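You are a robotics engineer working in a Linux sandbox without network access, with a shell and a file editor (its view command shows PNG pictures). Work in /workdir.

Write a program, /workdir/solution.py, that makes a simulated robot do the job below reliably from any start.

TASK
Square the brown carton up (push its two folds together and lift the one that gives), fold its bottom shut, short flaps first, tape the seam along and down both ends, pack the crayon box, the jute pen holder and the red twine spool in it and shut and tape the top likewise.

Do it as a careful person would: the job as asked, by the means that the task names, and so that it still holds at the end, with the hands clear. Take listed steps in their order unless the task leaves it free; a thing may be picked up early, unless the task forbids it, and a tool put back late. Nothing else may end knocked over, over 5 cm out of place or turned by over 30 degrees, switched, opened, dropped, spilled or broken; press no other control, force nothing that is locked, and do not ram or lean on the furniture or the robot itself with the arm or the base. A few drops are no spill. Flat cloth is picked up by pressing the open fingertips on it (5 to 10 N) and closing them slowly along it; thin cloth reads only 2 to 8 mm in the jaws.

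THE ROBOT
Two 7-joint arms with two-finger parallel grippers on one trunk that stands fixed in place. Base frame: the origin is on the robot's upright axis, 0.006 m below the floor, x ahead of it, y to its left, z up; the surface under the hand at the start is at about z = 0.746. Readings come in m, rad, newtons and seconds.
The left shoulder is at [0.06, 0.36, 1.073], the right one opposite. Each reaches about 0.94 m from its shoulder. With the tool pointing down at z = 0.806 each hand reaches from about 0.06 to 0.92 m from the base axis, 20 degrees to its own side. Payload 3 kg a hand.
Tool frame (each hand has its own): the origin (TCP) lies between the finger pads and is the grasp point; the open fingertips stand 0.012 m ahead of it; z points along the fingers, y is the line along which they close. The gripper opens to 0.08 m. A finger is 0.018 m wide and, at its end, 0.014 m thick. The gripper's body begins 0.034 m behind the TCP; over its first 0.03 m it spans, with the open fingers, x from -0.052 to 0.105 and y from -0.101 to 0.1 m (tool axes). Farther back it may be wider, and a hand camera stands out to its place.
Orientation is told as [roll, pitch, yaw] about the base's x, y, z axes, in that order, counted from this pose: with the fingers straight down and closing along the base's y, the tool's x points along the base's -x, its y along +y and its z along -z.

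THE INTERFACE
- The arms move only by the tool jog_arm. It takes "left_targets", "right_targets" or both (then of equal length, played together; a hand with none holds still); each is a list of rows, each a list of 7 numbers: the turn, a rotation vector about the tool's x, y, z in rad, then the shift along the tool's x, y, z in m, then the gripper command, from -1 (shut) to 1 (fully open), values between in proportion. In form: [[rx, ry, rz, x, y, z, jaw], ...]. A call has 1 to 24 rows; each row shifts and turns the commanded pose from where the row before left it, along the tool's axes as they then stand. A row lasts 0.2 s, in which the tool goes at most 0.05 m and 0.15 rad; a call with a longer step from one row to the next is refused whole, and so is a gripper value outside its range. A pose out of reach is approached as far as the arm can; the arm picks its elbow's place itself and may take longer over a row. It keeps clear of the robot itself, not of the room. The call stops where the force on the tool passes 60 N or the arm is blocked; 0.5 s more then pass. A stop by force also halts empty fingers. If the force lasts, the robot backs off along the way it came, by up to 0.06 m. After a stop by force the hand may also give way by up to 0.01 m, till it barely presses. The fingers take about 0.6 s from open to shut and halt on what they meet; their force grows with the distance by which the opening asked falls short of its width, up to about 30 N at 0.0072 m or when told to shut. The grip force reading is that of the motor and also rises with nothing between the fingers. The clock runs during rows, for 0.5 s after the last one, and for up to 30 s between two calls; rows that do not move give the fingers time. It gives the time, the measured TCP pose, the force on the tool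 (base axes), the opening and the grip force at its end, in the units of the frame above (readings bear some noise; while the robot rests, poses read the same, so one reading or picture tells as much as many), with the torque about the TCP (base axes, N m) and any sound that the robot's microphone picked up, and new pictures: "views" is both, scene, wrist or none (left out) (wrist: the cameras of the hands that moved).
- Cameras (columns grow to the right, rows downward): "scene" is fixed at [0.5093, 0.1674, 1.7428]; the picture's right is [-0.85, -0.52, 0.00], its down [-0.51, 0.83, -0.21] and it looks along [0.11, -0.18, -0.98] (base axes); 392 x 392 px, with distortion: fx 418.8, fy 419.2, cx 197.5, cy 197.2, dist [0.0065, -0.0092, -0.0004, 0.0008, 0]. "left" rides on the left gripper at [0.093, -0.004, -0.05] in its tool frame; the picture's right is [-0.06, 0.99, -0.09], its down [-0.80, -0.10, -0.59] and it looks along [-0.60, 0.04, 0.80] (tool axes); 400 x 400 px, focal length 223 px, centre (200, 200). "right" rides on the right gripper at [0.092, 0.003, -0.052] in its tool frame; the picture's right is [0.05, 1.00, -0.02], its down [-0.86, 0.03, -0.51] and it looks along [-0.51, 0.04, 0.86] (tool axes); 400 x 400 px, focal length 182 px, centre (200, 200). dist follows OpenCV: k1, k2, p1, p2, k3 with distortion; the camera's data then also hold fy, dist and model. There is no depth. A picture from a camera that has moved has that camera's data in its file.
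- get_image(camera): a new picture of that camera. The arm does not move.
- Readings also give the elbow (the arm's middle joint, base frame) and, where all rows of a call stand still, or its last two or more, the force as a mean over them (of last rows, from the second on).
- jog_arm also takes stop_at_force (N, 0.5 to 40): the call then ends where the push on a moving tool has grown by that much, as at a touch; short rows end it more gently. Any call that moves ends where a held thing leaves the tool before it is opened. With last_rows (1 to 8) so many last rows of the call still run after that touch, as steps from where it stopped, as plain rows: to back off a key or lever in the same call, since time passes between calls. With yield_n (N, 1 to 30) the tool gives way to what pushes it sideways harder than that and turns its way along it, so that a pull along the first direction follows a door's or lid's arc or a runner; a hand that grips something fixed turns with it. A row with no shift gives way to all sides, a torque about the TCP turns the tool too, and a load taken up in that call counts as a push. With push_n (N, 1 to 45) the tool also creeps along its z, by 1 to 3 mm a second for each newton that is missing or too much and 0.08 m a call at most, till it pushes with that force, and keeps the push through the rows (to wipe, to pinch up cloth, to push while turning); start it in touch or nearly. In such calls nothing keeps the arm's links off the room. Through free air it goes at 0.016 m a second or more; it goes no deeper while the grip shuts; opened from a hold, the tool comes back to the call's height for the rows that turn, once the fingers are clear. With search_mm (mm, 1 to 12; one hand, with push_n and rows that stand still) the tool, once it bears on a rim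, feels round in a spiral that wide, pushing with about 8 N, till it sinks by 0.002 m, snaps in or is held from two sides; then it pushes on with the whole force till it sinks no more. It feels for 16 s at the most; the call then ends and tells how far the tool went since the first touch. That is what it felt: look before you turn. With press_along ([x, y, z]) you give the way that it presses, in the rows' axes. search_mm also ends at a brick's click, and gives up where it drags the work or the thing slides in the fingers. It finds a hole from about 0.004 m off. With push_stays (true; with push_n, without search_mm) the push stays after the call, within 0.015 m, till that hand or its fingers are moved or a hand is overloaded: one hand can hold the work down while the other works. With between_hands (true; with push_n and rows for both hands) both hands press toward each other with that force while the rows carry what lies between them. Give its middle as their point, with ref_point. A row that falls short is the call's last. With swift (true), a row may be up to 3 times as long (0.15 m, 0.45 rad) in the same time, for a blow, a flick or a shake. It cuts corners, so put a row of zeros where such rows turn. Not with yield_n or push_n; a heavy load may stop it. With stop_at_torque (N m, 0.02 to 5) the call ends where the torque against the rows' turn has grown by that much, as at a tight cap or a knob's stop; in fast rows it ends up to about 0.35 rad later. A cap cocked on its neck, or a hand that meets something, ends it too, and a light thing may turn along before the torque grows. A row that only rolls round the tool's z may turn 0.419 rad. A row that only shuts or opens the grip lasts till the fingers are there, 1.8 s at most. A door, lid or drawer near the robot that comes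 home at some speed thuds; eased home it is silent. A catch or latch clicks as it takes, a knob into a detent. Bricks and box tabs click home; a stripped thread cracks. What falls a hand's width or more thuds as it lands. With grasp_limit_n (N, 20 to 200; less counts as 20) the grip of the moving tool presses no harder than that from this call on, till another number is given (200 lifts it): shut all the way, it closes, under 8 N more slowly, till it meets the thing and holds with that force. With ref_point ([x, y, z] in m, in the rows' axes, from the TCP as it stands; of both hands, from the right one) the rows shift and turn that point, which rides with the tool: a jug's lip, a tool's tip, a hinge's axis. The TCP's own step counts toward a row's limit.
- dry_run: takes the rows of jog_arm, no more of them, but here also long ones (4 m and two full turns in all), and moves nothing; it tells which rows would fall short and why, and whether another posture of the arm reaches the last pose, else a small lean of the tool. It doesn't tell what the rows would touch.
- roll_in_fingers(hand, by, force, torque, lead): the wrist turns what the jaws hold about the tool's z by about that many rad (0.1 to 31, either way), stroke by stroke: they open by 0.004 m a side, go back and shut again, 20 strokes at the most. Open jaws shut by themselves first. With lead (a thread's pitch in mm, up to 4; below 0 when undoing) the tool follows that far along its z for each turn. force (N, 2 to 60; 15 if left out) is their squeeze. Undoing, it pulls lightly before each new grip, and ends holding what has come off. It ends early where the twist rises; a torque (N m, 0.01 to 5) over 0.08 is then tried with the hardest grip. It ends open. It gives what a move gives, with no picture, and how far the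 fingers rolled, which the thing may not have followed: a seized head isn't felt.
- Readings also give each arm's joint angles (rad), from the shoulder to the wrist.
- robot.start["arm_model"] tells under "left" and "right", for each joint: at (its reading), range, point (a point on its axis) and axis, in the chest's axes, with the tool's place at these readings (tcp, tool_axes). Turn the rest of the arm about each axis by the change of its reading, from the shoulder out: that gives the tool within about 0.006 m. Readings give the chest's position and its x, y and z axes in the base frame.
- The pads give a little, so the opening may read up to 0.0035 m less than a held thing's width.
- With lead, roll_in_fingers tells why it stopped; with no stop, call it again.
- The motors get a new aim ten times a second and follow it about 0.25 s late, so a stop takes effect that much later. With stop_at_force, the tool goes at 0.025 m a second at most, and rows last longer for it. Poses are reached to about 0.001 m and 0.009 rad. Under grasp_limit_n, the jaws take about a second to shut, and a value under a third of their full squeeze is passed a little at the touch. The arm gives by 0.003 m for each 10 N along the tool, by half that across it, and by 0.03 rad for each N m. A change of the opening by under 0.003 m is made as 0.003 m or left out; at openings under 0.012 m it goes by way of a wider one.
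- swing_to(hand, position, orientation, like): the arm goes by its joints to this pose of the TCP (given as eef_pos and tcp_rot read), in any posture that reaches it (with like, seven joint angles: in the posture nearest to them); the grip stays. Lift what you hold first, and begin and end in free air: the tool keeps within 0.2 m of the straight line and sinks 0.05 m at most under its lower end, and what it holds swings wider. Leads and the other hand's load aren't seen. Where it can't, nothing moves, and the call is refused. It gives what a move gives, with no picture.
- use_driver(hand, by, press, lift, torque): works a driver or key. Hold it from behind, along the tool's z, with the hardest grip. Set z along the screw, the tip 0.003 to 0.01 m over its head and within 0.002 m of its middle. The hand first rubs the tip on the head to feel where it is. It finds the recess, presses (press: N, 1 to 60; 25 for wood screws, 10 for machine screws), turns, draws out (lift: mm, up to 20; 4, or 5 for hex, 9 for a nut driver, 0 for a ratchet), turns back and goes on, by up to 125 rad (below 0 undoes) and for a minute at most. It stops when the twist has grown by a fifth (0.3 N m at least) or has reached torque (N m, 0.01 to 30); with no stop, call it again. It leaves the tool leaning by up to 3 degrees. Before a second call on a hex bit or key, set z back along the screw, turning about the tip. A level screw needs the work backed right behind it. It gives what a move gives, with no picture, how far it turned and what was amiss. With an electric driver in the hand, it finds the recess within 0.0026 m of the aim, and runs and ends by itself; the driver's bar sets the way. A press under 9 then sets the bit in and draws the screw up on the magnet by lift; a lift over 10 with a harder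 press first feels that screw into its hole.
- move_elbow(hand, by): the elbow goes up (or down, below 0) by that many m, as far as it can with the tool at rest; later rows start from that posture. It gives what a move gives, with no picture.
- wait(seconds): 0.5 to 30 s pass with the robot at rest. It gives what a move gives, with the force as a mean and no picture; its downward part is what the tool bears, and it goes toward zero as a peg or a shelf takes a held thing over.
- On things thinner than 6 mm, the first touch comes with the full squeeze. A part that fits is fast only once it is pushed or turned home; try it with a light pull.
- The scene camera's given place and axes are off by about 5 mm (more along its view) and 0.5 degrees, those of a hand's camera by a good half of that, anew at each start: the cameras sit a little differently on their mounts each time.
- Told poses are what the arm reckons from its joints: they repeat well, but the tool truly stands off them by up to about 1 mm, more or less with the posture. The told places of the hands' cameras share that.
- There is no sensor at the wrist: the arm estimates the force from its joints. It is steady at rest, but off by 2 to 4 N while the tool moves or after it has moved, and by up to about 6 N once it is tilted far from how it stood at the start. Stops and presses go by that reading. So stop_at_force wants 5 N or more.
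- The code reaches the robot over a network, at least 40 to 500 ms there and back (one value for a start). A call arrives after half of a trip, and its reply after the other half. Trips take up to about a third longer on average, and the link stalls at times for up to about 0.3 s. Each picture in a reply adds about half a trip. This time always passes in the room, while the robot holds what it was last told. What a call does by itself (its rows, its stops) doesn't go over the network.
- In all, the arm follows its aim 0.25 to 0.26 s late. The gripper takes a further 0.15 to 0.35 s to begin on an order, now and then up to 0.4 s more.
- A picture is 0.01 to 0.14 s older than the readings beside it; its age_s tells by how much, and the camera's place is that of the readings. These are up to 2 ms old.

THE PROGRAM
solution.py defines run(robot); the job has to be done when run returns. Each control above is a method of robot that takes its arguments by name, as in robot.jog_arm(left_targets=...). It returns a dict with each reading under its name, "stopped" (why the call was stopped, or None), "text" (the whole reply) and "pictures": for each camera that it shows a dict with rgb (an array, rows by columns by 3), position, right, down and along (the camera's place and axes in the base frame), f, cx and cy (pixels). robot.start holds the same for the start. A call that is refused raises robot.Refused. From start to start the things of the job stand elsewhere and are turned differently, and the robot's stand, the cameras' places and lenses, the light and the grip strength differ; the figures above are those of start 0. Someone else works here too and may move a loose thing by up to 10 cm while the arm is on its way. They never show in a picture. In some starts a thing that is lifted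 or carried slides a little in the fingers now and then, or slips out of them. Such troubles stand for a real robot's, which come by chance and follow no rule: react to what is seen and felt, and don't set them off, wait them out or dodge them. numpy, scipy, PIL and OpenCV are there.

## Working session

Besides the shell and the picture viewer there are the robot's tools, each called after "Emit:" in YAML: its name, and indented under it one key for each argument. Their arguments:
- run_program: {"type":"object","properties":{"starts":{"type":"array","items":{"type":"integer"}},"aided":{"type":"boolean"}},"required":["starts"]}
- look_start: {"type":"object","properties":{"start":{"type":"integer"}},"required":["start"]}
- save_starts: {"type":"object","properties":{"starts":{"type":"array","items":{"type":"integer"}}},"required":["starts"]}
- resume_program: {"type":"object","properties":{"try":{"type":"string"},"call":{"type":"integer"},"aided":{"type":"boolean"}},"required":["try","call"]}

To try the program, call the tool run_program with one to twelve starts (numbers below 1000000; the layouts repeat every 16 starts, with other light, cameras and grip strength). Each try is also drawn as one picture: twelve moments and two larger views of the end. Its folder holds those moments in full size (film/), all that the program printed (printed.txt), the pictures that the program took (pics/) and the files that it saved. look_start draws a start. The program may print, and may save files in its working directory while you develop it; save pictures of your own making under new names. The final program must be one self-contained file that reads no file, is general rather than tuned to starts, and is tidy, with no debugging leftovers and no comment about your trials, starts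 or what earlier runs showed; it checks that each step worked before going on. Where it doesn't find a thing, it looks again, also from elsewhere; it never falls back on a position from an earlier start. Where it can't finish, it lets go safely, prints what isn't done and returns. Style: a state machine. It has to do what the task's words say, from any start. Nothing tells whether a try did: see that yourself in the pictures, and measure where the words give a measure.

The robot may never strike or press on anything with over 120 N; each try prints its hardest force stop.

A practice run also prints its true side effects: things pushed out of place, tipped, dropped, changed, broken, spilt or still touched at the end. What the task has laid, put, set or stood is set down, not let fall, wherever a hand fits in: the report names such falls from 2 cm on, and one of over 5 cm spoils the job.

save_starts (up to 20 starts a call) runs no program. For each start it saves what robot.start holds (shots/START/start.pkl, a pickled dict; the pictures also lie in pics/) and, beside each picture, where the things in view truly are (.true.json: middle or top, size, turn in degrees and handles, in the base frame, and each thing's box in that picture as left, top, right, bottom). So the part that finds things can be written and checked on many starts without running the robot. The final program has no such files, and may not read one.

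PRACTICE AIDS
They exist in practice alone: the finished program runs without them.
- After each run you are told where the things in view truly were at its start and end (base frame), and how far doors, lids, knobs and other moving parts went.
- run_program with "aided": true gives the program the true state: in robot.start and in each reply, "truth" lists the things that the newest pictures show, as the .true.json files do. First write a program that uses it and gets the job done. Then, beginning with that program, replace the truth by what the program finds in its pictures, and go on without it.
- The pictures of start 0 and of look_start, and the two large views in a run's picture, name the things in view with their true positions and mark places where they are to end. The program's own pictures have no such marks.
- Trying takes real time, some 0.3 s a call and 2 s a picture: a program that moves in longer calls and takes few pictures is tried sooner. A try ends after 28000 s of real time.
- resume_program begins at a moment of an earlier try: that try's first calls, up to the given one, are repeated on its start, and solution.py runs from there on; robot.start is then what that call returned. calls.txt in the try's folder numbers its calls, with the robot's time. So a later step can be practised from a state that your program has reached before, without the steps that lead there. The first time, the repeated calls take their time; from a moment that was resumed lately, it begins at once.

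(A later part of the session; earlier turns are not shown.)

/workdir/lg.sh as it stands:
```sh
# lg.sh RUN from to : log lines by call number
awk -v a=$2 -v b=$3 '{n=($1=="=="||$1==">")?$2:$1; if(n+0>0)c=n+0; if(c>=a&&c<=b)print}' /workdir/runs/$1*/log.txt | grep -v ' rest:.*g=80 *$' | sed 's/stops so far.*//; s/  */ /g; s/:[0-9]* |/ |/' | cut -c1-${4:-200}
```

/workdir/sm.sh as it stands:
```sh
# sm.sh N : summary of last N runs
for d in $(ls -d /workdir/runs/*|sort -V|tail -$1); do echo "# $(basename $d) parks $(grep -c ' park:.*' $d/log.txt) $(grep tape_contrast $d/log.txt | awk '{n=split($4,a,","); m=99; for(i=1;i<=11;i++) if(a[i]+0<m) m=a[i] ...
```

Emit:
run_program:
  starts: [117,118,119,121,122,123,124,125,126,127,128,184]

```text
start 117: the program ran to its end; ended at 923 s after 475 calls; force stops 0; side effects: none; picture: runs/106_start117/film.png
truly, at the start (base frame, m): brown carton middle [0.632, -0.045, 0.744], turned -71.0 degrees; crayon box middle [0.731, 0.229, 0.754], turned -50.0 degrees; brown carton inside top [0.587, -0.06, 0.821], turned -71.0 degrees; jute pen holder middle [0.574, 0.219, 0.777], turned 55.0 degrees; red twine spool middle [0.576, 0.343, 0.763], turned 98.0 degrees; brown carton back bottom flap middle [0.594, -0.216, 0.753], turned to 0.0 degrees (shut 90.0, open 0.0); brown carton front bottom flap middle [0.545, -0.075, 0.744], turned to 0.0 degrees (shut 90.0, open 0.0); brown carton back wall middle [0.68, -0.187, 0.753], turned to 178.0 degrees (shut 90.0, open 0.0); brown carton left bottom flap middle [0.538, -0.04, 0.751], turned to 0.0 degrees (shut 90.0, open 0.0); brown carton right wall middle [0.692, -0.22, 0.747], turned to 2.0 degrees (shut 90.0, open 0.0); brown carton left wall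 middle [0.621, -0.012, 0.751], turned to 2.0 degrees (shut 90.0, open 0.0); red tape gun middle [0.603, -0.435, 0.771], turned 40.0 degrees; brown carton back top flap middle [0.767, -0.157, 0.753], turned to 0.0 degrees (shut 90.0, open 0.0); brown carton front top flap middle [0.718, -0.016, 0.744], turned to 0.0 degrees (shut 90.0, open 0.0); brown carton left top flap middle [0.703, 0.016, 0.751], turned to 0.0 degrees (shut 90.0, open 0.0)
truly, at the end (base frame, m): brown carton middle [0.542, 0.072, 0.797], turned -4.0 degrees; red tape gun middle [0.606, -0.437, 0.771], turned 42.0 degrees; brown carton left top flap middle [0.467, 0.002, 0.846], turned to 90.9 degrees (shut 90.0, open 0.0); brown carton front top flap middle [0.539, 0.034, 0.85], turned to 90.3 degrees (shut 90.0, open 0.0); brown carton left wall middle [0.428, 0.003, 0.797], turned to 87.4 degrees (shut 90.0, open 0.0); brown carton back wall middle [0.538, -0.082, 0.797], turned to 92.6 degrees (shut 90.0, open 0.0); brown carton back top flap middle [0.541, -0.044, 0.85], turned to 90.3 degrees (shut 90.0, open 0.0)
truly, parts that move: brown carton back bottom flap turns from 90 (shut) to 0 (open) degrees: 0 at the start, -0.8 to 90.3 on the way, 90 at the end; brown carton front bottom flap turns from 90 (shut) to 0 (open) degrees: 0 at the start, -0.8 to 90.3 on the way, 90 at the end; brown carton back wall turns from 90 (shut) to 0 (open) degrees: 178 at the start, 84.9 to 178 on the way, 92.6 at the end; brown carton left bottom flap turns from 90 (shut) to 0 (open) degrees: 0 at the start, 0 to 167.8 on the way, 89.7 at the end; brown carton right wall turns from 90 (shut) to 0 (open) degrees: 2 at the start, 2 to 95.1 on the way, 87.4 at the end; brown carton left wall turns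 from 90 (shut) to 0 (open) degrees: 2 at the start, 2 to 95.1 on the way, 87.4 at the end; brown carton back top flap turns from 90 (shut) to 0 (open) degrees: 0 at the start, -97.3 to 90.3 on the way, 90.3 at the end; brown carton front top flap turns from 90 (shut) to 0 (open) degrees: 0 at the start, -97.5 to 90.4 on the way, 90.3 at the end

start 118: the program ran to its end; ended at 831 s after 413 calls; force stops 0; side effects: none; picture: runs/106_start118/film.png
truly, at the start (base frame, m): brown carton middle [0.53, 0.077, 0.734], turned -85.0 degrees; crayon box middle [0.688, 0.298, 0.743], turned 52.0 degrees; brown carton inside top [0.483, 0.073, 0.811], turned -85.0 degrees; jute pen holder middle [0.452, 0.323, 0.766], turned 172.0 degrees; red twine spool middle [0.508, 0.383, 0.753], turned 142.0 degrees; brown carton back top flap middle [0.634, -0.065, 0.743], turned to 0.0 degrees (shut 90.0, open 0.0); carton leaflet middle [0.878, -0.08, 0.865], turned -98.0 degrees; brown carton right top flap middle [0.633, -0.1, 0.736], turned to -0.0 degrees (shut 90.0, open 0.0); brown carton back wall middle [0.543, -0.073, 0.743], turned to 178.0 degrees (shut 90.0, open 0.0); brown carton front top flap middle [0.621, 0.084, 0.734], turned to 0.0 degrees (shut 90.0, open 0.0); brown carton left top flap middle [0.614, 0.119, 0.74], turned to 0.0 degrees (shut 90.0, open 0.0); brown carton right wall middle [0.546, -0.108, 0.736], turned to 2.0 degrees (shut 90.0, open 0.0); brown carton left wall middle [0.527, 0.112, 0.74], turned to 2.0 degrees (shut 90.0, open 0.0); brown carton back bottom flap middle [0.452, -0.08, 0.743], turned to 0.0 degrees (shut 90.0, open 0.0); brown carton left bottom flap middle [0.44, 0.104, 0.74], turned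 to 0.0 degrees (shut 90.0, open 0.0); brown carton right bottom flap middle [0.459, -0.115, 0.736], turned to -0.0 degrees (shut 90.0, open 0.0)
truly, at the end (base frame, m): brown carton middle [0.494, 0.094, 0.787], turned -6.0 degrees; brown carton left top flap middle [0.415, 0.027, 0.836], turned to 90.5 degrees (shut 90.0, open 0.0); brown carton front top flap middle [0.49, 0.056, 0.84], turned to 90.4 degrees (shut 90.0, open 0.0); brown carton back top flap middle [0.487, -0.021, 0.84], turned to 90.3 degrees (shut 90.0, open 0.0); brown carton back wall middle [0.483, -0.059, 0.787], turned to 92.5 degrees (shut 90.0, open 0.0); brown carton left wall middle [0.377, 0.029, 0.787], turned to 87.5 degrees (shut 90.0, open 0.0); brown carton right top flap middle [0.562, 0.008, 0.835], turned to 91.2 degrees (shut 90.0, open 0.0); brown carton back bottom flap middle [0.487, -0.021, 0.734], turned to 90.0 degrees (shut 90.0, open 0.0); brown carton right wall middle [0.6, 0.005, 0.787], turned to 87.5 degrees (shut 90.0, open 0.0); red tape gun middle [0.529, -0.306, 0.761], turned -36.0 degrees
truly, parts that move: brown carton back top flap turns from 90 (shut) to 0 (open) degrees: 0 at the start, -96.6 to 90.4 on the way, 90.3 at the end; brown carton right top flap turns from 90 (shut) to 0 (open) degrees: -0 at the start, -0 to 172 on the way, 91.2 at the end; brown carton back wall turns from 90 (shut) to 0 (open) degrees: 178 at the start, 76 to 178 on the way, 92.5 at the end; brown carton front top flap turns from 90 (shut) to 0 (open) degrees: 0 at the start, -96.9 to 90.4 on the way, 90.4 at the end; brown carton left top flap turns from 90 (shut) to 0 (open) degrees: 0 at the start, 0 to 170.7 on the way, 90.5 at the end; brown carton right wall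 turns from 90 (shut) to 0 (open) degrees: 2 at the start, 2 to 104 on the way, 87.5 at the end; brown carton left wall turns from 90 (shut) to 0 (open) degrees: 2 at the start, 2 to 104 on the way, 87.5 at the end; brown carton back bottom flap turns from 90 (shut) to 0 (open) degrees: 0 at the start, 0 to 90.3 on the way, 90 at the end

start 119: the program ran to its end; ended at 838 s after 477 calls; force stops 0; side effects: none; picture: runs/106_start119/film.png
truly, at the start (base frame, m): brown carton middle [0.478, 0.107, 0.737], turned -104.0 degrees; crayon box middle [0.672, 0.285, 0.748], turned -103.0 degrees; brown carton inside top [0.433, 0.118, 0.814], turned -104.0 degrees; jute pen holder middle [0.483, 0.319, 0.768], turned 31.0 degrees; red twine spool middle [0.534, 0.419, 0.757], turned 8.0 degrees; brown carton left top flap middle [0.572, 0.121, 0.744], turned to 0.0 degrees (shut 90.0, open 0.0); brown carton front top flap middle [0.567, 0.086, 0.737], turned to 0.0 degrees (shut 90.0, open 0.0); brown carton back top flap middle [0.532, -0.06, 0.746], turned to 0.0 degrees (shut 90.0, open 0.0); brown carton left wall middle [0.487, 0.141, 0.744], turned to 2.0 degrees (shut 90.0, open 0.0); brown carton right top flap middle [0.52, -0.093, 0.74], turned to -0.0 degrees (shut 90.0, open 0.0); brown carton back wall middle [0.443, -0.039, 0.746], turned to 178.0 degrees (shut 90.0, open 0.0); brown carton left bottom flap middle [0.402, 0.162, 0.744], turned to 0.0 degrees (shut 90.0, open 0.0); brown carton right wall middle [0.435, -0.073, 0.74], turned to 2.0 degrees (shut 90.0, open 0.0); carton leaflet middle [0.89, -0.122, 0.868], turned -77.0 degrees; brown carton front bottom flap middle [0.39, 0.129, 0.737], turned to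 0.0 degrees (shut 90.0, open 0.0); brown carton back bottom flap middle [0.354, -0.017, 0.746], turned to 0.0 degrees (shut 90.0, open 0.0)
truly, at the end (base frame, m): brown carton middle [0.524, 0.066, 0.79], turned -10.0 degrees; brown carton left top flap middle [0.442, 0.004, 0.839], turned to 90.3 degrees (shut 90.0, open 0.0); brown carton front top flap middle [0.518, 0.029, 0.843], turned to 90.4 degrees (shut 90.0, open 0.0); brown carton back top flap middle [0.511, -0.048, 0.843], turned to 90.3 degrees (shut 90.0, open 0.0); brown carton back wall middle [0.505, -0.086, 0.79], turned to 92.5 degrees (shut 90.0, open 0.0); brown carton left wall middle [0.404, 0.009, 0.79], turned to 87.5 degrees (shut 90.0, open 0.0); brown carton right top flap middle [0.587, -0.024, 0.839], turned to 90.8 degrees (shut 90.0, open 0.0); red tape gun middle [0.509, -0.265, 0.764], turned 20.0 degrees; brown carton right wall middle [0.625, -0.029, 0.79], turned to 87.5 degrees (shut 90.0, open 0.0)
truly, parts that move: brown carton left top flap turns from 90 (shut) to 0 (open) degrees: 0 at the start, 0 to 169.7 on the way, 90.3 at the end; brown carton front top flap turns from 90 (shut) to 0 (open) degrees: 0 at the start, -97 to 90.4 on the way, 90.4 at the end; brown carton back top flap turns from 90 (shut) to 0 (open) degrees: 0 at the start, -97.3 to 90.3 on the way, 90.3 at the end; brown carton left wall turns from 90 (shut) to 0 (open) degrees: 2 at the start, 2 to 93.3 on the way, 87.5 at the end; brown carton right top flap turns from 90 (shut) to 0 (open) degrees: -0 at the start, -0 to 172 on the way, 90.8 at the end; brown carton back wall turns from 90 (shut) to 0 (open) degrees: 178 at the start, 86.7 to 178 on the way, 92.5 at the end; brown carton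 left bottom flap turns from 90 (shut) to 0 (open) degrees: 0 at the start, 0 to 171.7 on the way, 89.7 at the end; brown carton right wall turns from 90 (shut) to 0 (open) degrees: 2 at the start, 2 to 93.3 on the way, 87.5 at the end

start 121: the program ran to its end; ended at 93 s after 60 calls; force stops 1, the hardest at 60 N; side effects: none; picture: runs/106_start121/film.png
truly, at the start (base frame, m): crayon box middle [0.675, 0.24, 0.754], turned -153.0 degrees; brown carton inside top [0.447, -0.053, 0.82], turned -87.0 degrees; jute pen holder middle [0.54, 0.223, 0.777], turned 162.0 degrees; red twine spool middle [0.486, 0.124, 0.763], turned -13.0 degrees; brown carton back top flap middle [0.594, -0.195, 0.752], turned to 0.0 degrees (shut 90.0, open 0.0); brown carton back wall middle [0.503, -0.2, 0.752], turned to 178.0 degrees (shut 90.0, open 0.0); brown carton right top flap middle [0.592, -0.23, 0.746], turned to -0.0 degrees (shut 90.0, open 0.0); brown carton right wall middle [0.505, -0.236, 0.746], turned to 2.0 degrees (shut 90.0, open 0.0); brown carton front top flap middle [0.585, -0.045, 0.743], turned to 0.0 degrees (shut 90.0, open 0.0); carton leaflet middle [0.833, -0.125, 0.874], turned -95.0 degrees; brown carton left top flap middle [0.579, -0.01, 0.75], turned to 0.0 degrees (shut 90.0, open 0.0); brown carton back bottom flap middle [0.412, -0.206, 0.752], turned to 0.0 degrees (shut 90.0, open 0.0); brown carton left wall middle [0.492, -0.016, 0.75], turned to 2.0 degrees (shut 90.0, open 0.0); brown carton right bottom flap middle [0.417, -0.24, 0.746], turned to -0.0 degrees (shut 90.0, open 0.0); red tape gun middle [0.536, -0.422, 0.77], turned 64.0 degrees; brown carton front bottom flap middle [0.403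, -0.056, 0.743], turned to 0.0 degrees (shut 90.0, open 0.0)
truly, at the end (base frame, m): brown carton middle [0.494, -0.051, 0.743], turned -87.0 degrees; crayon box middle [0.675, 0.24, 0.754], turned -153.0 degrees; brown carton inside top [0.447, -0.053, 0.82], turned -87.0 degrees; jute pen holder middle [0.54, 0.223, 0.777], turned 162.0 degrees; red twine spool middle [0.486, 0.124, 0.763], turned -13.0 degrees; brown carton back bottom flap middle [0.412, -0.206, 0.752], turned to 0.0 degrees (shut 90.0, open 0.0); brown carton left bottom flap middle [0.405, -0.021, 0.75], turned to 0.0 degrees (shut 90.0, open 0.0); brown carton right bottom flap middle [0.417, -0.24, 0.746], turned to -0.0 degrees (shut 90.0, open 0.0); brown carton left wall middle [0.492, -0.016, 0.75], turned to 2.0 degrees (shut 90.0, open 0.0); brown carton front bottom flap middle [0.403, -0.056, 0.743], turned to 0.0 degrees (shut 90.0, open 0.0); brown carton back wall middle [0.503, -0.2, 0.752], turned to 178.0 degrees (shut 90.0, open 0.0); brown carton right wall middle [0.505, -0.236, 0.746], turned to 2.0 degrees (shut 90.0, open 0.0); brown carton left top flap middle [0.579, -0.01, 0.75], turned to 0.0 degrees (shut 90.0, open 0.0); brown carton front top flap middle [0.585, -0.045, 0.743], turned to 0.0 degrees (shut 90.0, open 0.0); red tape gun middle [0.536, -0.422, 0.77], turned 64.0 degrees; brown carton back top flap middle [0.594, -0.195, 0.752], turned to 0.0 degrees (shut 90.0, open 0.0)
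truly, parts that move: brown carton back top flap turns from 90 (shut) to 0 (open) degrees: 0 at the start, 0 to 0 on the way, 0 at the end; brown carton back wall turns from 90 (shut) to 0 (open) degrees: 178 at the start, 178 to 178 on the way, 178 at the end; brown carton right top flap turns from 90 (shut) to 0 (open) degrees: -0 at the start, -0 to -0 on the way, -0 at the end; brown carton right wall turns from 90 (shut) to 0 (open) degrees: 2 at the start, 2 to 2 on the way, 2 at the end; brown carton front top flap turns from 90 (shut) to 0 (open) degrees: 0 at the start, 0 to 0 on the way, 0 at the end; brown carton left top flap turns from 90 (shut) to 0 (open) degrees: 0 at the start, 0 to 0 on the way, 0 at the end; brown carton back bottom flap turns from 90 (shut) to 0 (open) degrees: 0 at the start, 0 to 0 on the way, 0 at the end; brown carton left wall turns from 90 (shut) to 0 (open) degrees: 2 at the start, 2 to 2 on the way, 2 at the end

start 122: the program ran to its end; ended at 767 s after 403 calls; force stops 0; side effects: none; picture: runs/106_start122/film.png
truly, at the start (base frame, m): brown carton middle [0.576, 0.106, 0.739], turned -81.0 degrees; crayon box middle [0.722, 0.371, 0.75], turned -163.0 degrees; brown carton inside top [0.529, 0.098, 0.816], turned -81.0 degrees; jute pen holder middle [0.534, 0.365, 0.775], turned -175.0 degrees; red twine spool middle [0.553, 0.463, 0.759], turned 148.0 degrees; brown carton back wall middle [0.6, -0.042, 0.748], turned to 178.0 degrees (shut 90.0, open 0.0); brown carton back bottom flap middle [0.51, -0.057, 0.748], turned to 0.0 degrees (shut 90.0, open 0.0); brown carton right wall middle [0.605, -0.077, 0.741], turned to 2.0 degrees (shut 90.0, open 0.0); brown carton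 right bottom flap middle [0.519, -0.091, 0.741], turned to -0.0 degrees (shut 90.0, open 0.0); brown carton front bottom flap middle [0.486, 0.091, 0.739], turned to 0.0 degrees (shut 90.0, open 0.0); brown carton left wall middle [0.57, 0.14, 0.746], turned to 2.0 degrees (shut 90.0, open 0.0); brown carton left bottom flap middle [0.484, 0.126, 0.746], turned to 0.0 degrees (shut 90.0, open 0.0); brown carton back top flap middle [0.69, -0.028, 0.748], turned to 0.0 degrees (shut 90.0, open 0.0); brown carton right top flap middle [0.692, -0.063, 0.741], turned to -0.0 degrees (shut 90.0, open 0.0); brown carton front top flap middle [0.666, 0.12, 0.739], turned to 0.0 degrees (shut 90.0, open 0.0); brown carton left top flap middle [0.656, 0.154, 0.746], turned to 0.0 degrees (shut 90.0, open 0.0)
truly, at the end (base frame, m): brown carton middle [0.57, 0.084, 0.792], turned -13.0 degrees; brown carton left top flap middle [0.484, 0.027, 0.841], turned to 90.4 degrees (shut 90.0, open 0.0); brown carton front top flap middle [0.561, 0.047, 0.845], turned to 90.3 degrees (shut 90.0, open 0.0); brown carton back top flap middle [0.55, -0.03, 0.845], turned to 90.3 degrees (shut 90.0, open 0.0); brown carton left wall middle [0.446, 0.034, 0.792], turned to 87.5 degrees (shut 90.0, open 0.0); brown carton back wall middle [0.541, -0.067, 0.792], turned to 92.5 degrees (shut 90.0, open 0.0); brown carton right top flap middle [0.627, -0.01, 0.841], turned to 90.4 degrees (shut 90.0, open 0.0); brown carton right wall middle [0.664, -0.017, 0.792], turned to 87.5 degrees (shut 90.0, open 0.0)
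truly, parts that move: brown carton back wall turns from 90 (shut) to 0 (open) degrees: 178 at the start, 83.1 to 178 on the way, 92.5 at the end; brown carton back bottom flap turns from 90 (shut) to 0 (open) degrees: 0 at the start, -2.1 to 90.3 on the way, 90 at the end; brown carton right wall turns from 90 (shut) to 0 (open) degrees: 2 at the start, 2 to 96.9 on the way, 87.5 at the end; brown carton right bottom flap turns from 90 (shut) to 0 (open) degrees: -0 at the start, -0 to 172 on the way, 89.7 at the end; brown carton front bottom flap turns from 90 (shut) to 0 (open) degrees: 0 at the start, -2.6 to 90.3 on the way, 90 at the end; brown carton left wall turns from 90 (shut) to 0 (open) degrees: 2 at the start, 2 to 96.9 on the way, 87.5 at the end; brown carton left bottom flap turns from 90 (shut) to 0 (open) degrees: 0 at the start, 0 to 167 on the way, 89.7 at the end; brown carton back top flap turns from 90 (shut) to 0 (open) degrees: 0 at the start, -97.7 to 90.4 on the way, 90.3 at the end

start 123: the program ran to its end; ended at 792 s after 405 calls; force stops 0; side effects: none; picture: runs/106_start123/film.png
truly, at the start (base frame, m): crayon box middle [0.735, 0.303, 0.75], turned -153.0 degrees; brown carton inside top [0.557, 0.11, 0.817], turned -91.0 degrees; jute pen holder middle [0.598, 0.411, 0.771], turned 32.0 degrees; red twine spool middle [0.477, 0.39, 0.76], turned 40.0 degrees; brown carton back bottom flap middle [0.511, -0.039, 0.75], turned to 0.0 degrees (shut 90.0, open 0.0); brown carton right bottom flap middle [0.515, -0.075, 0.743], turned to -0.0 degrees (shut 90.0, open 0.0); brown carton back wall middle [0.603, -0.04, 0.75], turned to 178.0 degrees (shut 90.0, open 0.0); brown carton right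 wall middle [0.602, -0.076, 0.743], turned to 2.0 degrees (shut 90.0, open 0.0); brown carton front bottom flap middle [0.513, 0.11, 0.74], turned to 0.0 degrees (shut 90.0, open 0.0); brown carton left bottom flap middle [0.517, 0.146, 0.747], turned to 0.0 degrees (shut 90.0, open 0.0); brown carton left wall middle [0.604, 0.145, 0.747], turned to 2.0 degrees (shut 90.0, open 0.0); brown carton back top flap middle [0.694, -0.041, 0.75], turned to 0.0 degrees (shut 90.0, open 0.0)
truly, at the end (base frame, m): brown carton middle [0.568, 0.071, 0.794], turned -3.0 degrees; brown carton left top flap middle [0.494, 0.001, 0.843], turned to 90.3 degrees (shut 90.0, open 0.0); brown carton front top flap middle [0.566, 0.033, 0.847], turned to 90.4 degrees (shut 90.0, open 0.0); brown carton back top flap middle [0.568, -0.044, 0.847], turned to 90.3 degrees (shut 90.0, open 0.0); brown carton back wall middle [0.566, -0.082, 0.794], turned to 92.5 degrees (shut 90.0, open 0.0); brown carton left wall middle [0.455, 0.001, 0.794], turned to 87.5 degrees (shut 90.0, open 0.0); brown carton right top flap middle [0.641, -0.011, 0.842], turned to 91.1 degrees (shut 90.0, open 0.0); red tape gun middle [0.7, -0.282, 0.768], turned 60.0 degrees
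truly, parts that move: brown carton back bottom flap turns from 90 (shut) to 0 (open) degrees: 0 at the start, -0.1 to 90.3 on the way, 90 at the end; brown carton right bottom flap turns from 90 (shut) to 0 (open) degrees: -0 at the start, -0 to 172 on the way, 89.7 at the end; brown carton back wall turns from 90 (shut) to 0 (open) degrees: 178 at the start, 85.6 to 178 on the way, 92.5 at the end; brown carton right wall turns from 90 (shut) to 0 (open) degrees: 2 at the start, 2 to 94.4 on the way, 87.5 at the end; brown carton front bottom flap turns from 90 (shut) to 0 (open) degrees: 0 at the start, 0 to 90.3 on the way, 90.2 at the end; brown carton left bottom flap turns from 90 (shut) to 0 (open) degrees: 0 at the start, 0 to 169.8 on the way, 89.7 at the end; brown carton left wall turns from 90 (shut) to 0 (open) degrees: 2 at the start, 2 to 94.4 on the way, 87.5 at the end; brown carton back top flap turns from 90 (shut) to 0 (open) degrees: 0 at the start, -97 to 90.3 on the way, 90.3 at the end

start 124: the program ran to its end; ended at 784 s after 412 calls; force stops 0; side effects: none; picture: runs/106_start124/film.png
truly, at the start (base frame, m): brown carton middle [0.654, 0.095, 0.743], turned -73.0 degrees; crayon box middle [0.799, 0.305, 0.753], turned -97.0 degrees; brown carton inside top [0.609, 0.081, 0.819], turned -73.0 degrees; jute pen holder middle [0.647, 0.431, 0.776], turned 128.0 degrees; red twine spool middle [0.542, 0.292, 0.763], turned 97.0 degrees; brown carton back bottom flap middle [0.611, -0.075, 0.752], turned to 0.0 degrees (shut 90.0, open 0.0); brown carton right bottom flap middle [0.625, -0.108, 0.745], turned to -0.0 degrees (shut 90.0, open 0.0); brown carton back wall middle [0.698, -0.049, 0.752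], turned to 178.0 degrees (shut 90.0, open 0.0); brown carton right wall middle [0.708, -0.083, 0.745], turned to 2.0 degrees (shut 90.0, open 0.0); brown carton front bottom flap middle [0.567, 0.068, 0.743], turned to 0.0 degrees (shut 90.0, open 0.0); brown carton back top flap middle [0.785, -0.022, 0.752], turned to 0.0 degrees (shut 90.0, open 0.0); brown carton right top flap middle [0.792, -0.057, 0.745], turned to -0.0 degrees (shut 90.0, open 0.0); brown carton left bottom flap middle [0.56, 0.103, 0.749], turned to 0.0 degrees (shut 90.0, open 0.0); red tape gun middle [0.76, -0.319, 0.77], turned 12.0 degrees; brown carton left wall middle [0.644, 0.128, 0.749], turned to 2.0 degrees (shut 90.0, open 0.0); brown carton front top flap middle [0.742, 0.121, 0.743], turned to 0.0 degrees (shut 90.0, open 0.0)
truly, at the end (base frame, m): brown carton middle [0.653, 0.074, 0.796], turned -18.0 degrees; brown carton left top flap middle [0.563, 0.024, 0.845], turned to 90.2 degrees (shut 90.0, open 0.0); brown carton front top flap middle [0.642, 0.037, 0.849], turned to 90.3 degrees (shut 90.0, open 0.0); brown carton back top flap middle [0.624, -0.038, 0.849], turned to 90.3 degrees (shut 90.0, open 0.0); brown carton left wall middle [0.526, 0.034, 0.796], turned to 87.4 degrees (shut 90.0, open 0.0); brown carton back wall middle [0.612, -0.075, 0.796], turned to 92.6 degrees (shut 90.0, open 0.0); brown carton right top flap middle [0.703, -0.025, 0.845], turned to 90.3 degrees (shut 90.0, open 0.0); brown carton right wall middle [0.739, -0.035, 0.796], turned to 87.4 degrees (shut 90.0, open 0.0)
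truly, parts that move: brown carton back bottom flap turns from 90 (shut) to 0 (open) degrees: 0 at the start, -2 to 90.3 on the way, 90 at the end; brown carton right bottom flap turns from 90 (shut) to 0 (open) degrees: -0 at the start, -0 to 172 on the way, 89.7 at the end; brown carton back wall turns from 90 (shut) to 0 (open) degrees: 178 at the start, 83.2 to 178 on the way, 92.6 at the end; brown carton right wall turns from 90 (shut) to 0 (open) degrees: 2 at the start, 2 to 96.8 on the way, 87.4 at the end; brown carton front bottom flap turns from 90 (shut) to 0 (open) degrees: 0 at the start, -2.2 to 90.3 on the way, 90 at the end; brown carton back top flap turns from 90 (shut) to 0 (open) degrees: 0 at the start, -97.8 to 90.3 on the way, 90.3 at the end; brown carton right top flap turns from 90 (shut) to 0 (open) degrees: -0 at the start, -0 to 172 on the way, 90.3 at the end; brown carton left bottom flap turns from 90 (shut) to 0 (open) degrees: 0 at the start, 0 to 168.4 on the way, 89.7 at the end

start 125: the program ran to its end; ended at 803 s after 434 calls; force stops 0; side effects: none; picture: runs/106_start125/film.png
truly, at the start (base frame, m): brown carton middle [0.646, -0.039, 0.746], turned -77.0 degrees; crayon box middle [0.804, 0.195, 0.756], turned -46.0 degrees; brown carton inside top [0.6, -0.049, 0.822], turned -77.0 degrees; jute pen holder middle [0.722, 0.261, 0.776], turned 104.0 degrees; red twine spool middle [0.628, 0.21, 0.765], turned 102.0 degrees; brown carton back bottom flap middle [0.59, -0.205, 0.755], turned to 0.0 degrees (shut 90.0, open 0.0); brown carton right bottom flap middle [0.602, -0.239, 0.748], turned to -0.0 degrees (shut 90.0, open 0.0); brown carton back wall middle [0.679, -0.185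, 0.755], turned to 178.0 degrees (shut 90.0, open 0.0); brown carton right wall middle [0.687, -0.22, 0.748], turned to 2.0 degrees (shut 90.0, open 0.0); brown carton back top flap middle [0.768, -0.165, 0.755], turned to 0.0 degrees (shut 90.0, open 0.0); brown carton front bottom flap middle [0.557, -0.059, 0.746], turned to 0.0 degrees (shut 90.0, open 0.0); brown carton left bottom flap middle [0.553, -0.024, 0.752], turned to 0.0 degrees (shut 90.0, open 0.0); brown carton left wall middle [0.638, -0.005, 0.752], turned to 2.0 degrees (shut 90.0, open 0.0); red tape gun middle [0.675, -0.434, 0.773], turned -5.0 degrees; brown carton front top flap middle [0.735, -0.019, 0.746], turned to 0.0 degrees (shut 90.0, open 0.0); brown carton left top flap middle [0.724, 0.014, 0.752], turned to 0.0 degrees (shut 90.0, open 0.0)
truly, at the end (base frame, m): brown carton middle [0.62, 0.06, 0.799], turned -13.0 degrees; brown carton left top flap middle [0.535, 0.002, 0.848], turned to 90.1 degrees (shut 90.0, open 0.0); brown carton front top flap middle [0.612, 0.023, 0.852], turned to 90.3 degrees (shut 90.0, open 0.0); brown carton back top flap middle [0.601, -0.054, 0.852], turned to 90.3 degrees (shut 90.0, open 0.0); brown carton left wall middle [0.497, 0.008, 0.799], turned to 87.5 degrees (shut 90.0, open 0.0); brown carton back wall middle [0.593, -0.091, 0.799], turned to 92.5 degrees (shut 90.0, open 0.0); brown carton right top flap middle [0.678, -0.033, 0.848], turned to 90.1 degrees (shut 90.0, open 0.0); brown carton right wall middle [0.716, -0.04, 0.799], turned to 87.5 degrees (shut 90.0, open 0.0)
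truly, parts that move: brown carton back bottom flap turns from 90 (shut) to 0 (open) degrees: 0 at the start, -0.2 to 90.3 on the way, 90 at the end; brown carton right bottom flap turns from 90 (shut) to 0 (open) degrees: -0 at the start, -0 to 170.7 on the way, 89.7 at the end; brown carton back wall turns from 90 (shut) to 0 (open) degrees: 178 at the start, 84.7 to 178 on the way, 92.5 at the end; brown carton right wall turns from 90 (shut) to 0 (open) degrees: 2 at the start, 2 to 95.3 on the way, 87.5 at the end; brown carton back top flap turns from 90 (shut) to 0 (open) degrees: 0 at the start, -97.4 to 90.3 on the way, 90.3 at the end; brown carton front bottom flap turns from 90 (shut) to 0 (open) degrees: 0 at the start, 0 to 90.3 on the way, 90 at the end; brown carton left bottom flap turns from 90 (shut) to 0 (open) degrees: 0 at the start, 0 to 169.8 on the way, 89.7 at the end; brown carton left wall turns from 90 (shut) to 0 (open) degrees: 2 at the start, 2 to 95.3 on the way, 87.5 at the end

start 126: the program ran to its end; ended at 774 s after 388 calls; force stops 0; side effects: none; picture: runs/106_start126/film.png
truly, at the start (base frame, m): brown carton middle [0.571, 0.155, 0.741], turned -36.0 degrees; crayon box middle [0.637, 0.43, 0.751], turned 94.0 degrees; brown carton inside top [0.543, 0.117, 0.818], turned -36.0 degrees; jute pen holder middle [0.413, 0.312, 0.776], turned -19.0 degrees; red twine spool middle [0.508, 0.422, 0.761], turned -61.0 degrees; brown carton left bottom flap middle [0.491, 0.105, 0.747], turned to 0.0 degrees (shut 90.0, open 0.0); brown carton front bottom flap middle [0.517, 0.081, 0.741], turned to 0.0 degrees (shut 90.0, open 0.0); brown carton back bottom flap middle [0.638, -0.008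, 0.75], turned to 0.0 degrees (shut 90.0, open 0.0); brown carton left wall middle [0.542, 0.175, 0.747], turned to 2.0 degrees (shut 90.0, open 0.0); brown carton right bottom flap middle [0.668, -0.025, 0.744], turned to -0.0 degrees (shut 90.0, open 0.0); brown carton back wall middle [0.692, 0.066, 0.75], turned to 178.0 degrees (shut 90.0, open 0.0); brown carton left top flap middle [0.594, 0.246, 0.747], turned to 0.0 degrees (shut 90.0, open 0.0); brown carton front top flap middle [0.625, 0.228, 0.741], turned to 0.0 degrees (shut 90.0, open 0.0); brown carton back top flap middle [0.746, 0.14, 0.75], turned to 0.0 degrees (shut 90.0, open 0.0); red tape gun middle [0.578, -0.313, 0.768], turned 56.0 degrees
truly, at the end (base frame, m): brown carton middle [0.529, 0.096, 0.794], turned 0.0 degrees; brown carton left top flap middle [0.459, 0.021, 0.843], turned to 90.7 degrees (shut 90.0, open 0.0); brown carton front top flap middle [0.529, 0.058, 0.847], turned to 90.4 degrees (shut 90.0, open 0.0); brown carton back top flap middle [0.536, -0.019, 0.847], turned to 90.3 degrees (shut 90.0, open 0.0); brown carton left wall middle [0.421, 0.019, 0.794], turned to 87.5 degrees (shut 90.0, open 0.0); brown carton back wall middle [0.536, -0.057, 0.794], turned to 92.5 degrees (shut 90.0, open 0.0); red tape gun middle [0.581, -0.312, 0.768], turned 57.0 degrees
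truly, parts that move: brown carton left bottom flap turns from 90 (shut) to 0 (open) degrees: 0 at the start, 0 to 170.9 on the way, 89.7 at the end; brown carton front bottom flap turns from 90 (shut) to 0 (open) degrees: 0 at the start, 0 to 90.3 on the way, 90 at the end; brown carton back bottom flap turns from 90 (shut) to 0 (open) degrees: 0 at the start, -0.3 to 90.3 on the way, 90 at the end; brown carton left wall turns from 90 (shut) to 0 (open) degrees: 2 at the start, 2 to 93.4 on the way, 87.5 at the end; brown carton right bottom flap turns from 90 (shut) to 0 (open) degrees: -0 at the start, -0 to 171.4 on the way, 89.7 at the end; brown carton back wall turns from 90 (shut) to 0 (open) degrees: 178 at the start, 86.6 to 178 on the way, 92.5 at the end; brown carton left top flap turns from 90 (shut) to 0 (open) degrees: 0 at the start, 0 to 169.8 on the way, 90.7 at the end; brown carton front top flap turns from 90 (shut) to 0 (open) degrees: 0 at the start, -97.4 to 90.4 on the way, 90.4 at the end

start 127: the program ran to its end; ended at 794 s after 405 calls; force stops 0; side effects: none; picture: runs/106_start127/film.png
truly, at the start (base frame, m): crayon box middle [0.828, 0.285, 0.743], turned 17.0 degrees; brown carton inside top [0.588, 0.058, 0.811], turned -106.0 degrees; jute pen holder middle [0.645, 0.431, 0.768], turned -83.0 degrees; red twine spool middle [0.587, 0.243, 0.754], turned 166.0 degrees; brown carton back top flap middle [0.68, -0.124, 0.743], turned to 0.0 degrees (shut 90.0, open 0.0); brown carton right top flap middle [0.667, -0.156, 0.737], turned to -0.0 degrees (shut 90.0, open 0.0); brown carton back wall middle [0.593, -0.099, 0.743], turned to 178.0 degrees (shut 90.0, open 0.0); brown carton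 right wall middle [0.583, -0.133, 0.737], turned to 2.0 degrees (shut 90.0, open 0.0); red tape gun middle [0.704, -0.288, 0.761], turned 13.0 degrees; brown carton back bottom flap middle [0.505, -0.074, 0.743], turned to 0.0 degrees (shut 90.0, open 0.0); brown carton right bottom flap middle [0.499, -0.109, 0.737], turned to -0.0 degrees (shut 90.0, open 0.0); brown carton front top flap middle [0.721, 0.021, 0.734], turned to 0.0 degrees (shut 90.0, open 0.0); brown carton left top flap middle [0.727, 0.056, 0.741], turned to 0.0 degrees (shut 90.0, open 0.0); brown carton left wall middle [0.643, 0.079, 0.741], turned to 2.0 degrees (shut 90.0, open 0.0); brown carton front bottom flap middle [0.545, 0.07, 0.734], turned to 0.0 degrees (shut 90.0, open 0.0); brown carton left bottom flap middle [0.559, 0.103, 0.741], turned to 0.0 degrees (shut 90.0, open 0.0)
truly, at the end (base frame, m): brown carton middle [0.604, 0.073, 0.787], turned -10.0 degrees; brown carton left top flap middle [0.522, 0.011, 0.836], turned to 90.2 degrees (shut 90.0, open 0.0); brown carton front top flap middle [0.598, 0.036, 0.84], turned to 90.3 degrees (shut 90.0, open 0.0); brown carton back top flap middle [0.591, -0.041, 0.84], turned to 90.3 degrees (shut 90.0, open 0.0); brown carton left wall middle [0.484, 0.016, 0.787], turned to 87.5 degrees (shut 90.0, open 0.0); brown carton back wall middle [0.584, -0.079, 0.787], turned to 92.5 degrees (shut 90.0, open 0.0); brown carton right top flap middle [0.667, -0.017, 0.836], turned to 90.6 degrees (shut 90.0, open 0.0); brown carton right wall middle [0.704, -0.022, 0.787], turned to 87.5 degrees (shut 90.0, open 0.0); red tape gun middle [0.704, -0.29, 0.761], turned 14.0 degrees
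truly, parts that move: brown carton back top flap turns from 90 (shut) to 0 (open) degrees: 0 at the start, -96.9 to 90.3 on the way, 90.3 at the end; brown carton right top flap turns from 90 (shut) to 0 (open) degrees: -0 at the start, -0 to 171.4 on the way, 90.6 at the end; brown carton back wall turns from 90 (shut) to 0 (open) degrees: 178 at the start, 85.8 to 178 on the way, 92.5 at the end; brown carton right wall turns from 90 (shut) to 0 (open) degrees: 2 at the start, 2 to 94.2 on the way, 87.5 at the end; brown carton back bottom flap turns from 90 (shut) to 0 (open) degrees: 0 at the start, -0.5 to 90.3 on the way, 90 at the end; brown carton right bottom flap turns from 90 (shut) to 0 (open) degrees: -0 at the start, -0 to 172 on the way, 89.7 at the end; brown carton front top flap turns from 90 (shut) to 0 (open) degrees: 0 at the start, -97.3 to 90.3 on the way, 90.3 at the end; brown carton left top flap turns from 90 (shut) to 0 (open) degrees: 0 at the start, 0 to 168.9 on the way, 90.2 at the end

start 128: the program ran to its end; ended at 832 s after 444 calls; force stops 0; side effects: none; picture: runs/106_start128/film.png
truly, at the start (base frame, m): brown carton middle [0.586, -0.062, 0.749], turned -90.0 degrees; crayon box middle [0.729, 0.243, 0.759], turned 90.0 degrees; brown carton inside top [0.539, -0.062, 0.826], turned -90.0 degrees; jute pen holder middle [0.517, 0.197, 0.781], turned 66.0 degrees; red twine spool middle [0.627, 0.295, 0.768], turned -64.0 degrees; brown carton back top flap middle [0.679, -0.211, 0.757], turned to 0.0 degrees (shut 90.0, open 0.0); brown carton back wall middle [0.587, -0.212, 0.757], turned to 178.0 degrees (shut 90.0, open 0.0); brown carton front top flap middle [0.678, -0.061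, 0.749], turned to 0.0 degrees (shut 90.0, open 0.0); brown carton left top flap middle [0.673, -0.026, 0.755], turned to 0.0 degrees (shut 90.0, open 0.0); brown carton left wall middle [0.586, -0.027, 0.755], turned to 2.0 degrees (shut 90.0, open 0.0); brown carton back bottom flap middle [0.496, -0.212, 0.757], turned to 0.2 degrees (shut 90.0, open 0.0); brown carton front bottom flap middle [0.495, -0.062, 0.749], turned to 0.0 degrees (shut 90.0, open 0.0); brown carton left bottom flap middle [0.499, -0.027, 0.755], turned to 0.0 degrees (shut 90.0, open 0.0); carton leaflet middle [0.947, -0.091, 0.879], turned -113.0 degrees; red tape gun middle [0.582, -0.392, 0.775], turned -57.0 degrees
truly, at the end (base frame, m): brown carton middle [0.553, 0.088, 0.801], turned -4.0 degrees; brown carton left top flap middle [0.477, 0.018, 0.85], turned to 90.3 degrees (shut 90.0, open 0.0); brown carton front top flap middle [0.55, 0.05, 0.854], turned to 90.4 degrees (shut 90.0, open 0.0); brown carton back top flap middle [0.55, -0.028, 0.854], turned to 90.3 degrees (shut 90.0, open 0.0); brown carton back wall middle [0.547, -0.066, 0.801], turned to 92.6 degrees (shut 90.0, open 0.0); brown carton left wall middle [0.439, 0.02, 0.801], turned to 87.4 degrees (shut 90.0, open 0.0); brown carton right top flap middle [0.624, 0.004, 0.85], turned to 90.8 degrees (shut 90.0, open 0.0)
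truly, parts that move: brown carton back top flap turns from 90 (shut) to 0 (open) degrees: 0 at the start, -96.7 to 90.3 on the way, 90.3 at the end; brown carton back wall turns from 90 (shut) to 0 (open) degrees: 178 at the start, 83.2 to 178 on the way, 92.6 at the end; brown carton front top flap turns from 90 (shut) to 0 (open) degrees: 0 at the start, -96.3 to 90.4 on the way, 90.4 at the end; brown carton left top flap turns from 90 (shut) to 0 (open) degrees: 0 at the start, 0 to 171.9 on the way, 90.3 at the end; brown carton left wall turns from 90 (shut) to 0 (open) degrees: 2 at the start, 2 to 96.8 on the way, 87.4 at the end; brown carton back bottom flap turns from 90 (shut) to 0 (open) degrees: 0.2 at the start, -1.2 to 90.4 on the way, 90 at the end; brown carton front bottom flap turns from 90 (shut) to 0 (open) degrees: 0 at the start, -0.4 to 90.4 on the way, 90 at the end; brown carton left bottom flap turns from 90 (shut) to 0 (open) degrees: 0 at the start, 0 to 172 on the way, 89.7 at the end

start 184: the program ran to its end; ended at 943 s after 455 calls; force stops 0; side effects: none; picture: runs/106_start184/film.png
truly, at the start (base frame, m): brown carton middle [0.493, -0.445, 0.733], turned -132.0 degrees; crayon box middle [0.751, -0.341, 0.742], turned -10.0 degrees; brown carton inside top [0.458, -0.413, 0.81], turned -132.0 degrees; jute pen holder middle [0.569, -0.279, 0.765], turned 153.0 degrees; red twine spool middle [0.693, -0.146, 0.753], turned 11.0 degrees; brown carton back wall middle [0.392, -0.556, 0.742], turned to 178.0 degrees (shut 90.0, open 0.0); brown carton right wall middle [0.368, -0.582, 0.735], turned to 2.0 degrees (shut 90.0, open 0.0); brown carton back top flap middle [0.46, -0.617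, 0.742], turned to 0.0 degrees (shut 90.0, open 0.0); brown carton back bottom flap middle [0.324, -0.494, 0.742], turned to 0.0 degrees (shut 90.0, open 0.0); brown carton right top flap middle [0.433, -0.64, 0.735], turned to -0.0 degrees (shut 90.0, open 0.0); brown carton right bottom flap middle [0.304, -0.523, 0.735], turned to -0.0 degrees (shut 90.0, open 0.0); brown carton left wall middle [0.516, -0.419, 0.739], turned to 2.0 degrees (shut 90.0, open 0.0); brown carton front top flap middle [0.56, -0.506, 0.733], turned to 0.0 degrees (shut 90.0, open 0.0); brown carton front bottom flap middle [0.425, -0.383, 0.733], turned to 0.0 degrees (shut 90.0, open 0.0); brown carton left top flap middle [0.581, -0.477, 0.739], turned to 0.0 degrees (shut 90.0, open 0.0); brown carton left bottom flap middle [0.451, -0.36, 0.739], turned to 0.0 degrees (shut 90.0, open 0.0)
truly, at the end (base frame, m): brown carton middle [0.557, -0.188, 0.786], turned 2.0 degrees; brown carton left top flap middle [0.489, -0.265, 0.835], turned to 90.3 degrees (shut 90.0, open 0.0); brown carton front top flap middle [0.558, -0.226, 0.839], turned to 90.3 degrees (shut 90.0, open 0.0); brown carton back top flap middle [0.567, -0.303, 0.839], turned to 90.3 degrees (shut 90.0, open 0.0); brown carton back wall middle [0.568, -0.341, 0.786], turned to 92.6 degrees (shut 90.0, open 0.0); brown carton left wall middle [0.45, -0.268, 0.786], turned to 87.4 degrees (shut 90.0, open 0.0)
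truly, parts that move: brown carton back wall turns from 90 (shut) to 0 (open) degrees: 178 at the start, 85.5 to 178 on the way, 92.6 at the end; brown carton right wall turns from 90 (shut) to 0 (open) degrees: 2 at the start, 2 to 94.5 on the way, 87.4 at the end; brown carton back top flap turns from 90 (shut) to 0 (open) degrees: 0 at the start, -96.1 to 90.4 on the way, 90.3 at the end; brown carton back bottom flap turns from 90 (shut) to 0 (open) degrees: 0 at the start, -0.3 to 90.3 on the way, 90 at the end; brown carton right top flap turns from 90 (shut) to 0 (open) degrees: -0 at the start, -0 to 172 on the way, 90.9 at the end; brown carton right bottom flap turns from 90 (shut) to 0 (open) degrees: -0 at the start, -0 to 172 on the way, 89.7 at the end; brown carton left wall turns from 90 (shut) to 0 (open) degrees: 2 at the start, 2 to 94.5 on the way, 87.4 at the end; brown carton front top flap turns from 90 (shut) to 0 (open) degrees: 0 at the start, -96.3 to 90.4 on the way, 90.3 at the end
```

```bash
cd /workdir && bash sm.sh 12; bash lg.sh 106_start121 0 60
```

```text
# 106_start117 parks 3 [184: 39 44,38 28,28][460: 37 40,38 24,22] snaps 2
    404 !! tape: stopped in row 10 (right hand): the held thing left the tool
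    475 !! Done.
# 106_start118 parks 2 [194: 35 37,34 28,30][413: 33 34,32 23,19] snaps 2
    413 !! Done.
# 106_start119 parks 3 [198: 41 46,45 26,25][477: 41 44,43 21,21] snaps 2
    246 !! pack: the fingers did not get the crayon box
    295 !! pack: stopped in row 11 (left hand): the held thing left the tool
    477 !! Done.
# 106_start121 parks 0  snaps 0
    12 !! feel_table: stopped in row 10 (right hand): the force on the tool passed its limit at 60 N (the readings are from after 
    25 !! survey: the twine spool is not to be seen
    36 !! survey: the pen holder is not to be seen
    47 !! survey: the twine spool is not to be seen
    58 !! survey: the twine spool is not to be seen
    60 !! Not done: squaring the carton, shutting and taping the bottom, packing the crayon box, packing the twine spool, packing 
# 106_start122 parks 1 [168: 34 44,44 29,29][403: 40 38,36 29,29] snaps 2
    403 !! Done.
# 106_start123 parks 2 [184: 26 57,52 30,29][405: 35 70,68 23,23] snaps 2
    405 !! Done.
# 106_start124 parks 2 [183: 38 35,36 32,31][412: 37 32,31 29,26] snaps 2
    412 !! Done.
# 106_start125 parks 2 [184: 36 47,46 28,27][434: 35 41,41 21,21] snaps 2
    233 !! pack: stopped in row 9 (left hand): the held thing left the tool
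    434 !! Done.
# 106_start126 parks 1 [170: 34 39,40 28,27][388: 32 36,37 21,22] snaps 2
    388 !! Done.
# 106_start127 parks 2 [187: 39 49,47 30,27][405: 38 46,44 26,24] snaps 2
    405 !! Done.
# 106_start128 parks 4 [220: 36 44,43 26,27][444: 35 45,42 22,22] snaps 2
    444 !! Done.
# 106_start184 parks 3 [219: 27 32,33 28,28][455: 26 36,35 27,26] snaps 2
    455 !! Done.
== 0 survey t=0 
 1 stand_back | l 360,270,1199 F=-1,0,0 g=80 | r 360,-269,1200 F=1,-1,0 g=80 
 > 9 find tape gun 0.51 539,-467,742/65.0
 > 9 find twine spool 0.42 485,125,742/-4.4
 > 9 find pen holder 0.41 540,222,742/-4.4
 > 9 find crayon box 0.26 677,242,742/27.5
== 9 feel_table t=10 
 10 stand_back | l 400,220,1140 F=-1,-2,0 g=80 | r 400,-220,1140 F=0,0,-2 g=80 
 11 feel_table | r 388,-581,769 F=-1,1,-1 g=20 T=0.08 
 12 feel_table | r 388,-581,753 e=0,1,14 r=0 F=1,-1,0 g=20 T=-0.01 row 10 (right hand): passed its limit at 60 N (the readings 
!! feel_table: stopped in row 10 (right hand): the force on the tool passed its limit at 60 N (the readings are from after the stop); the commanded pose is now the measured one
 13 retrace | r 387,-581,769 F=1,0,-1 g=20 T=0.09 
 14 retrace | r 398,-220,1140 F=0,-1,-1 g=80 
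 15 let_go | l 400,220,1140 F=1,0,2 g=80 
 16 let_go | r 399,-220,1140 F=0,-1,-1 g=80 
== 16 recover t=34 
== 16 survey t=34 
 17 stand_back | l 319,320,1150 F=0,-1,2 g=80 | r 319,-320,1150 F=0,0,0 g=80 
 > 25 find tape gun 0.50 538,-467,742/64.9
 > 25 find twine spool 0.07 495,115,742/-4.4
!! survey: the twine spool is not to be seen
 26 let_go | l 413,54,1100 F=0,0,2 g=80 
 27 let_go | r 339,-243,1100 F=-1,0,1 g=80 
== 27 recover t=50 
== 27 survey t=50 
 28 stand_back | l 360,270,1200 F=-2,-2,2 g=80 | r 360,-270,1200 F=1,0,0 g=80 
 > 36 find tape gun 0.51 538,-467,742/64.9
 > 36 find twine spool 0.22 482,128,742/-4.5
 > 36 find pen holder 0.07 550,222,742/-4.5
!! survey: the pen holder is not to be seen
 37 let_go | l 414,54,1100 F=-1,-1,2 g=80 
 38 let_go | r 339,-243,1100 F=0,0,-1 g=80 
== 38 recover t=64 
== 38 survey t=64 
 39 stand_back | l 400,220,1140 F=0,-2,1 g=80 | r 400,-220,1140 F=-1,1,1 g=80 
 > 47 find tape gun 0.52 541,-469,738/65.2
 > 47 find twine spool 0.11 489,122,738/-4.6
!! survey: the twine spool is not to be seen
 48 let_go | l 413,54,1100 F=-1,-1,2 g=80 
 49 let_go | r 338,-243,1100 F=1,-1,1 g=80 
== 49 recover t=78 
== 49 survey t=78 
 50 stand_back | l 320,320,1150 F=-1,-2,0 g=80 | r 320,-320,1150 F=0,0,-1 g=80 
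 > 58 find tape gun 0.51 541,-468,738/65.4
 > 58 find twine spool 0.14 486,134,738/-4.5
!! survey: the twine spool is not to be seen
 59 let_go | l 414,54,1100 F=0,-1,2 g=80 
 60 let_go | r 338,-244,1100 F=0,-2,0 g=80 
!! Not done: squaring the carton, shutting and taping the bottom, packing the crayon box, packing the twine spool, packing the pen holder, shutting and taping the top
== end 60 
```

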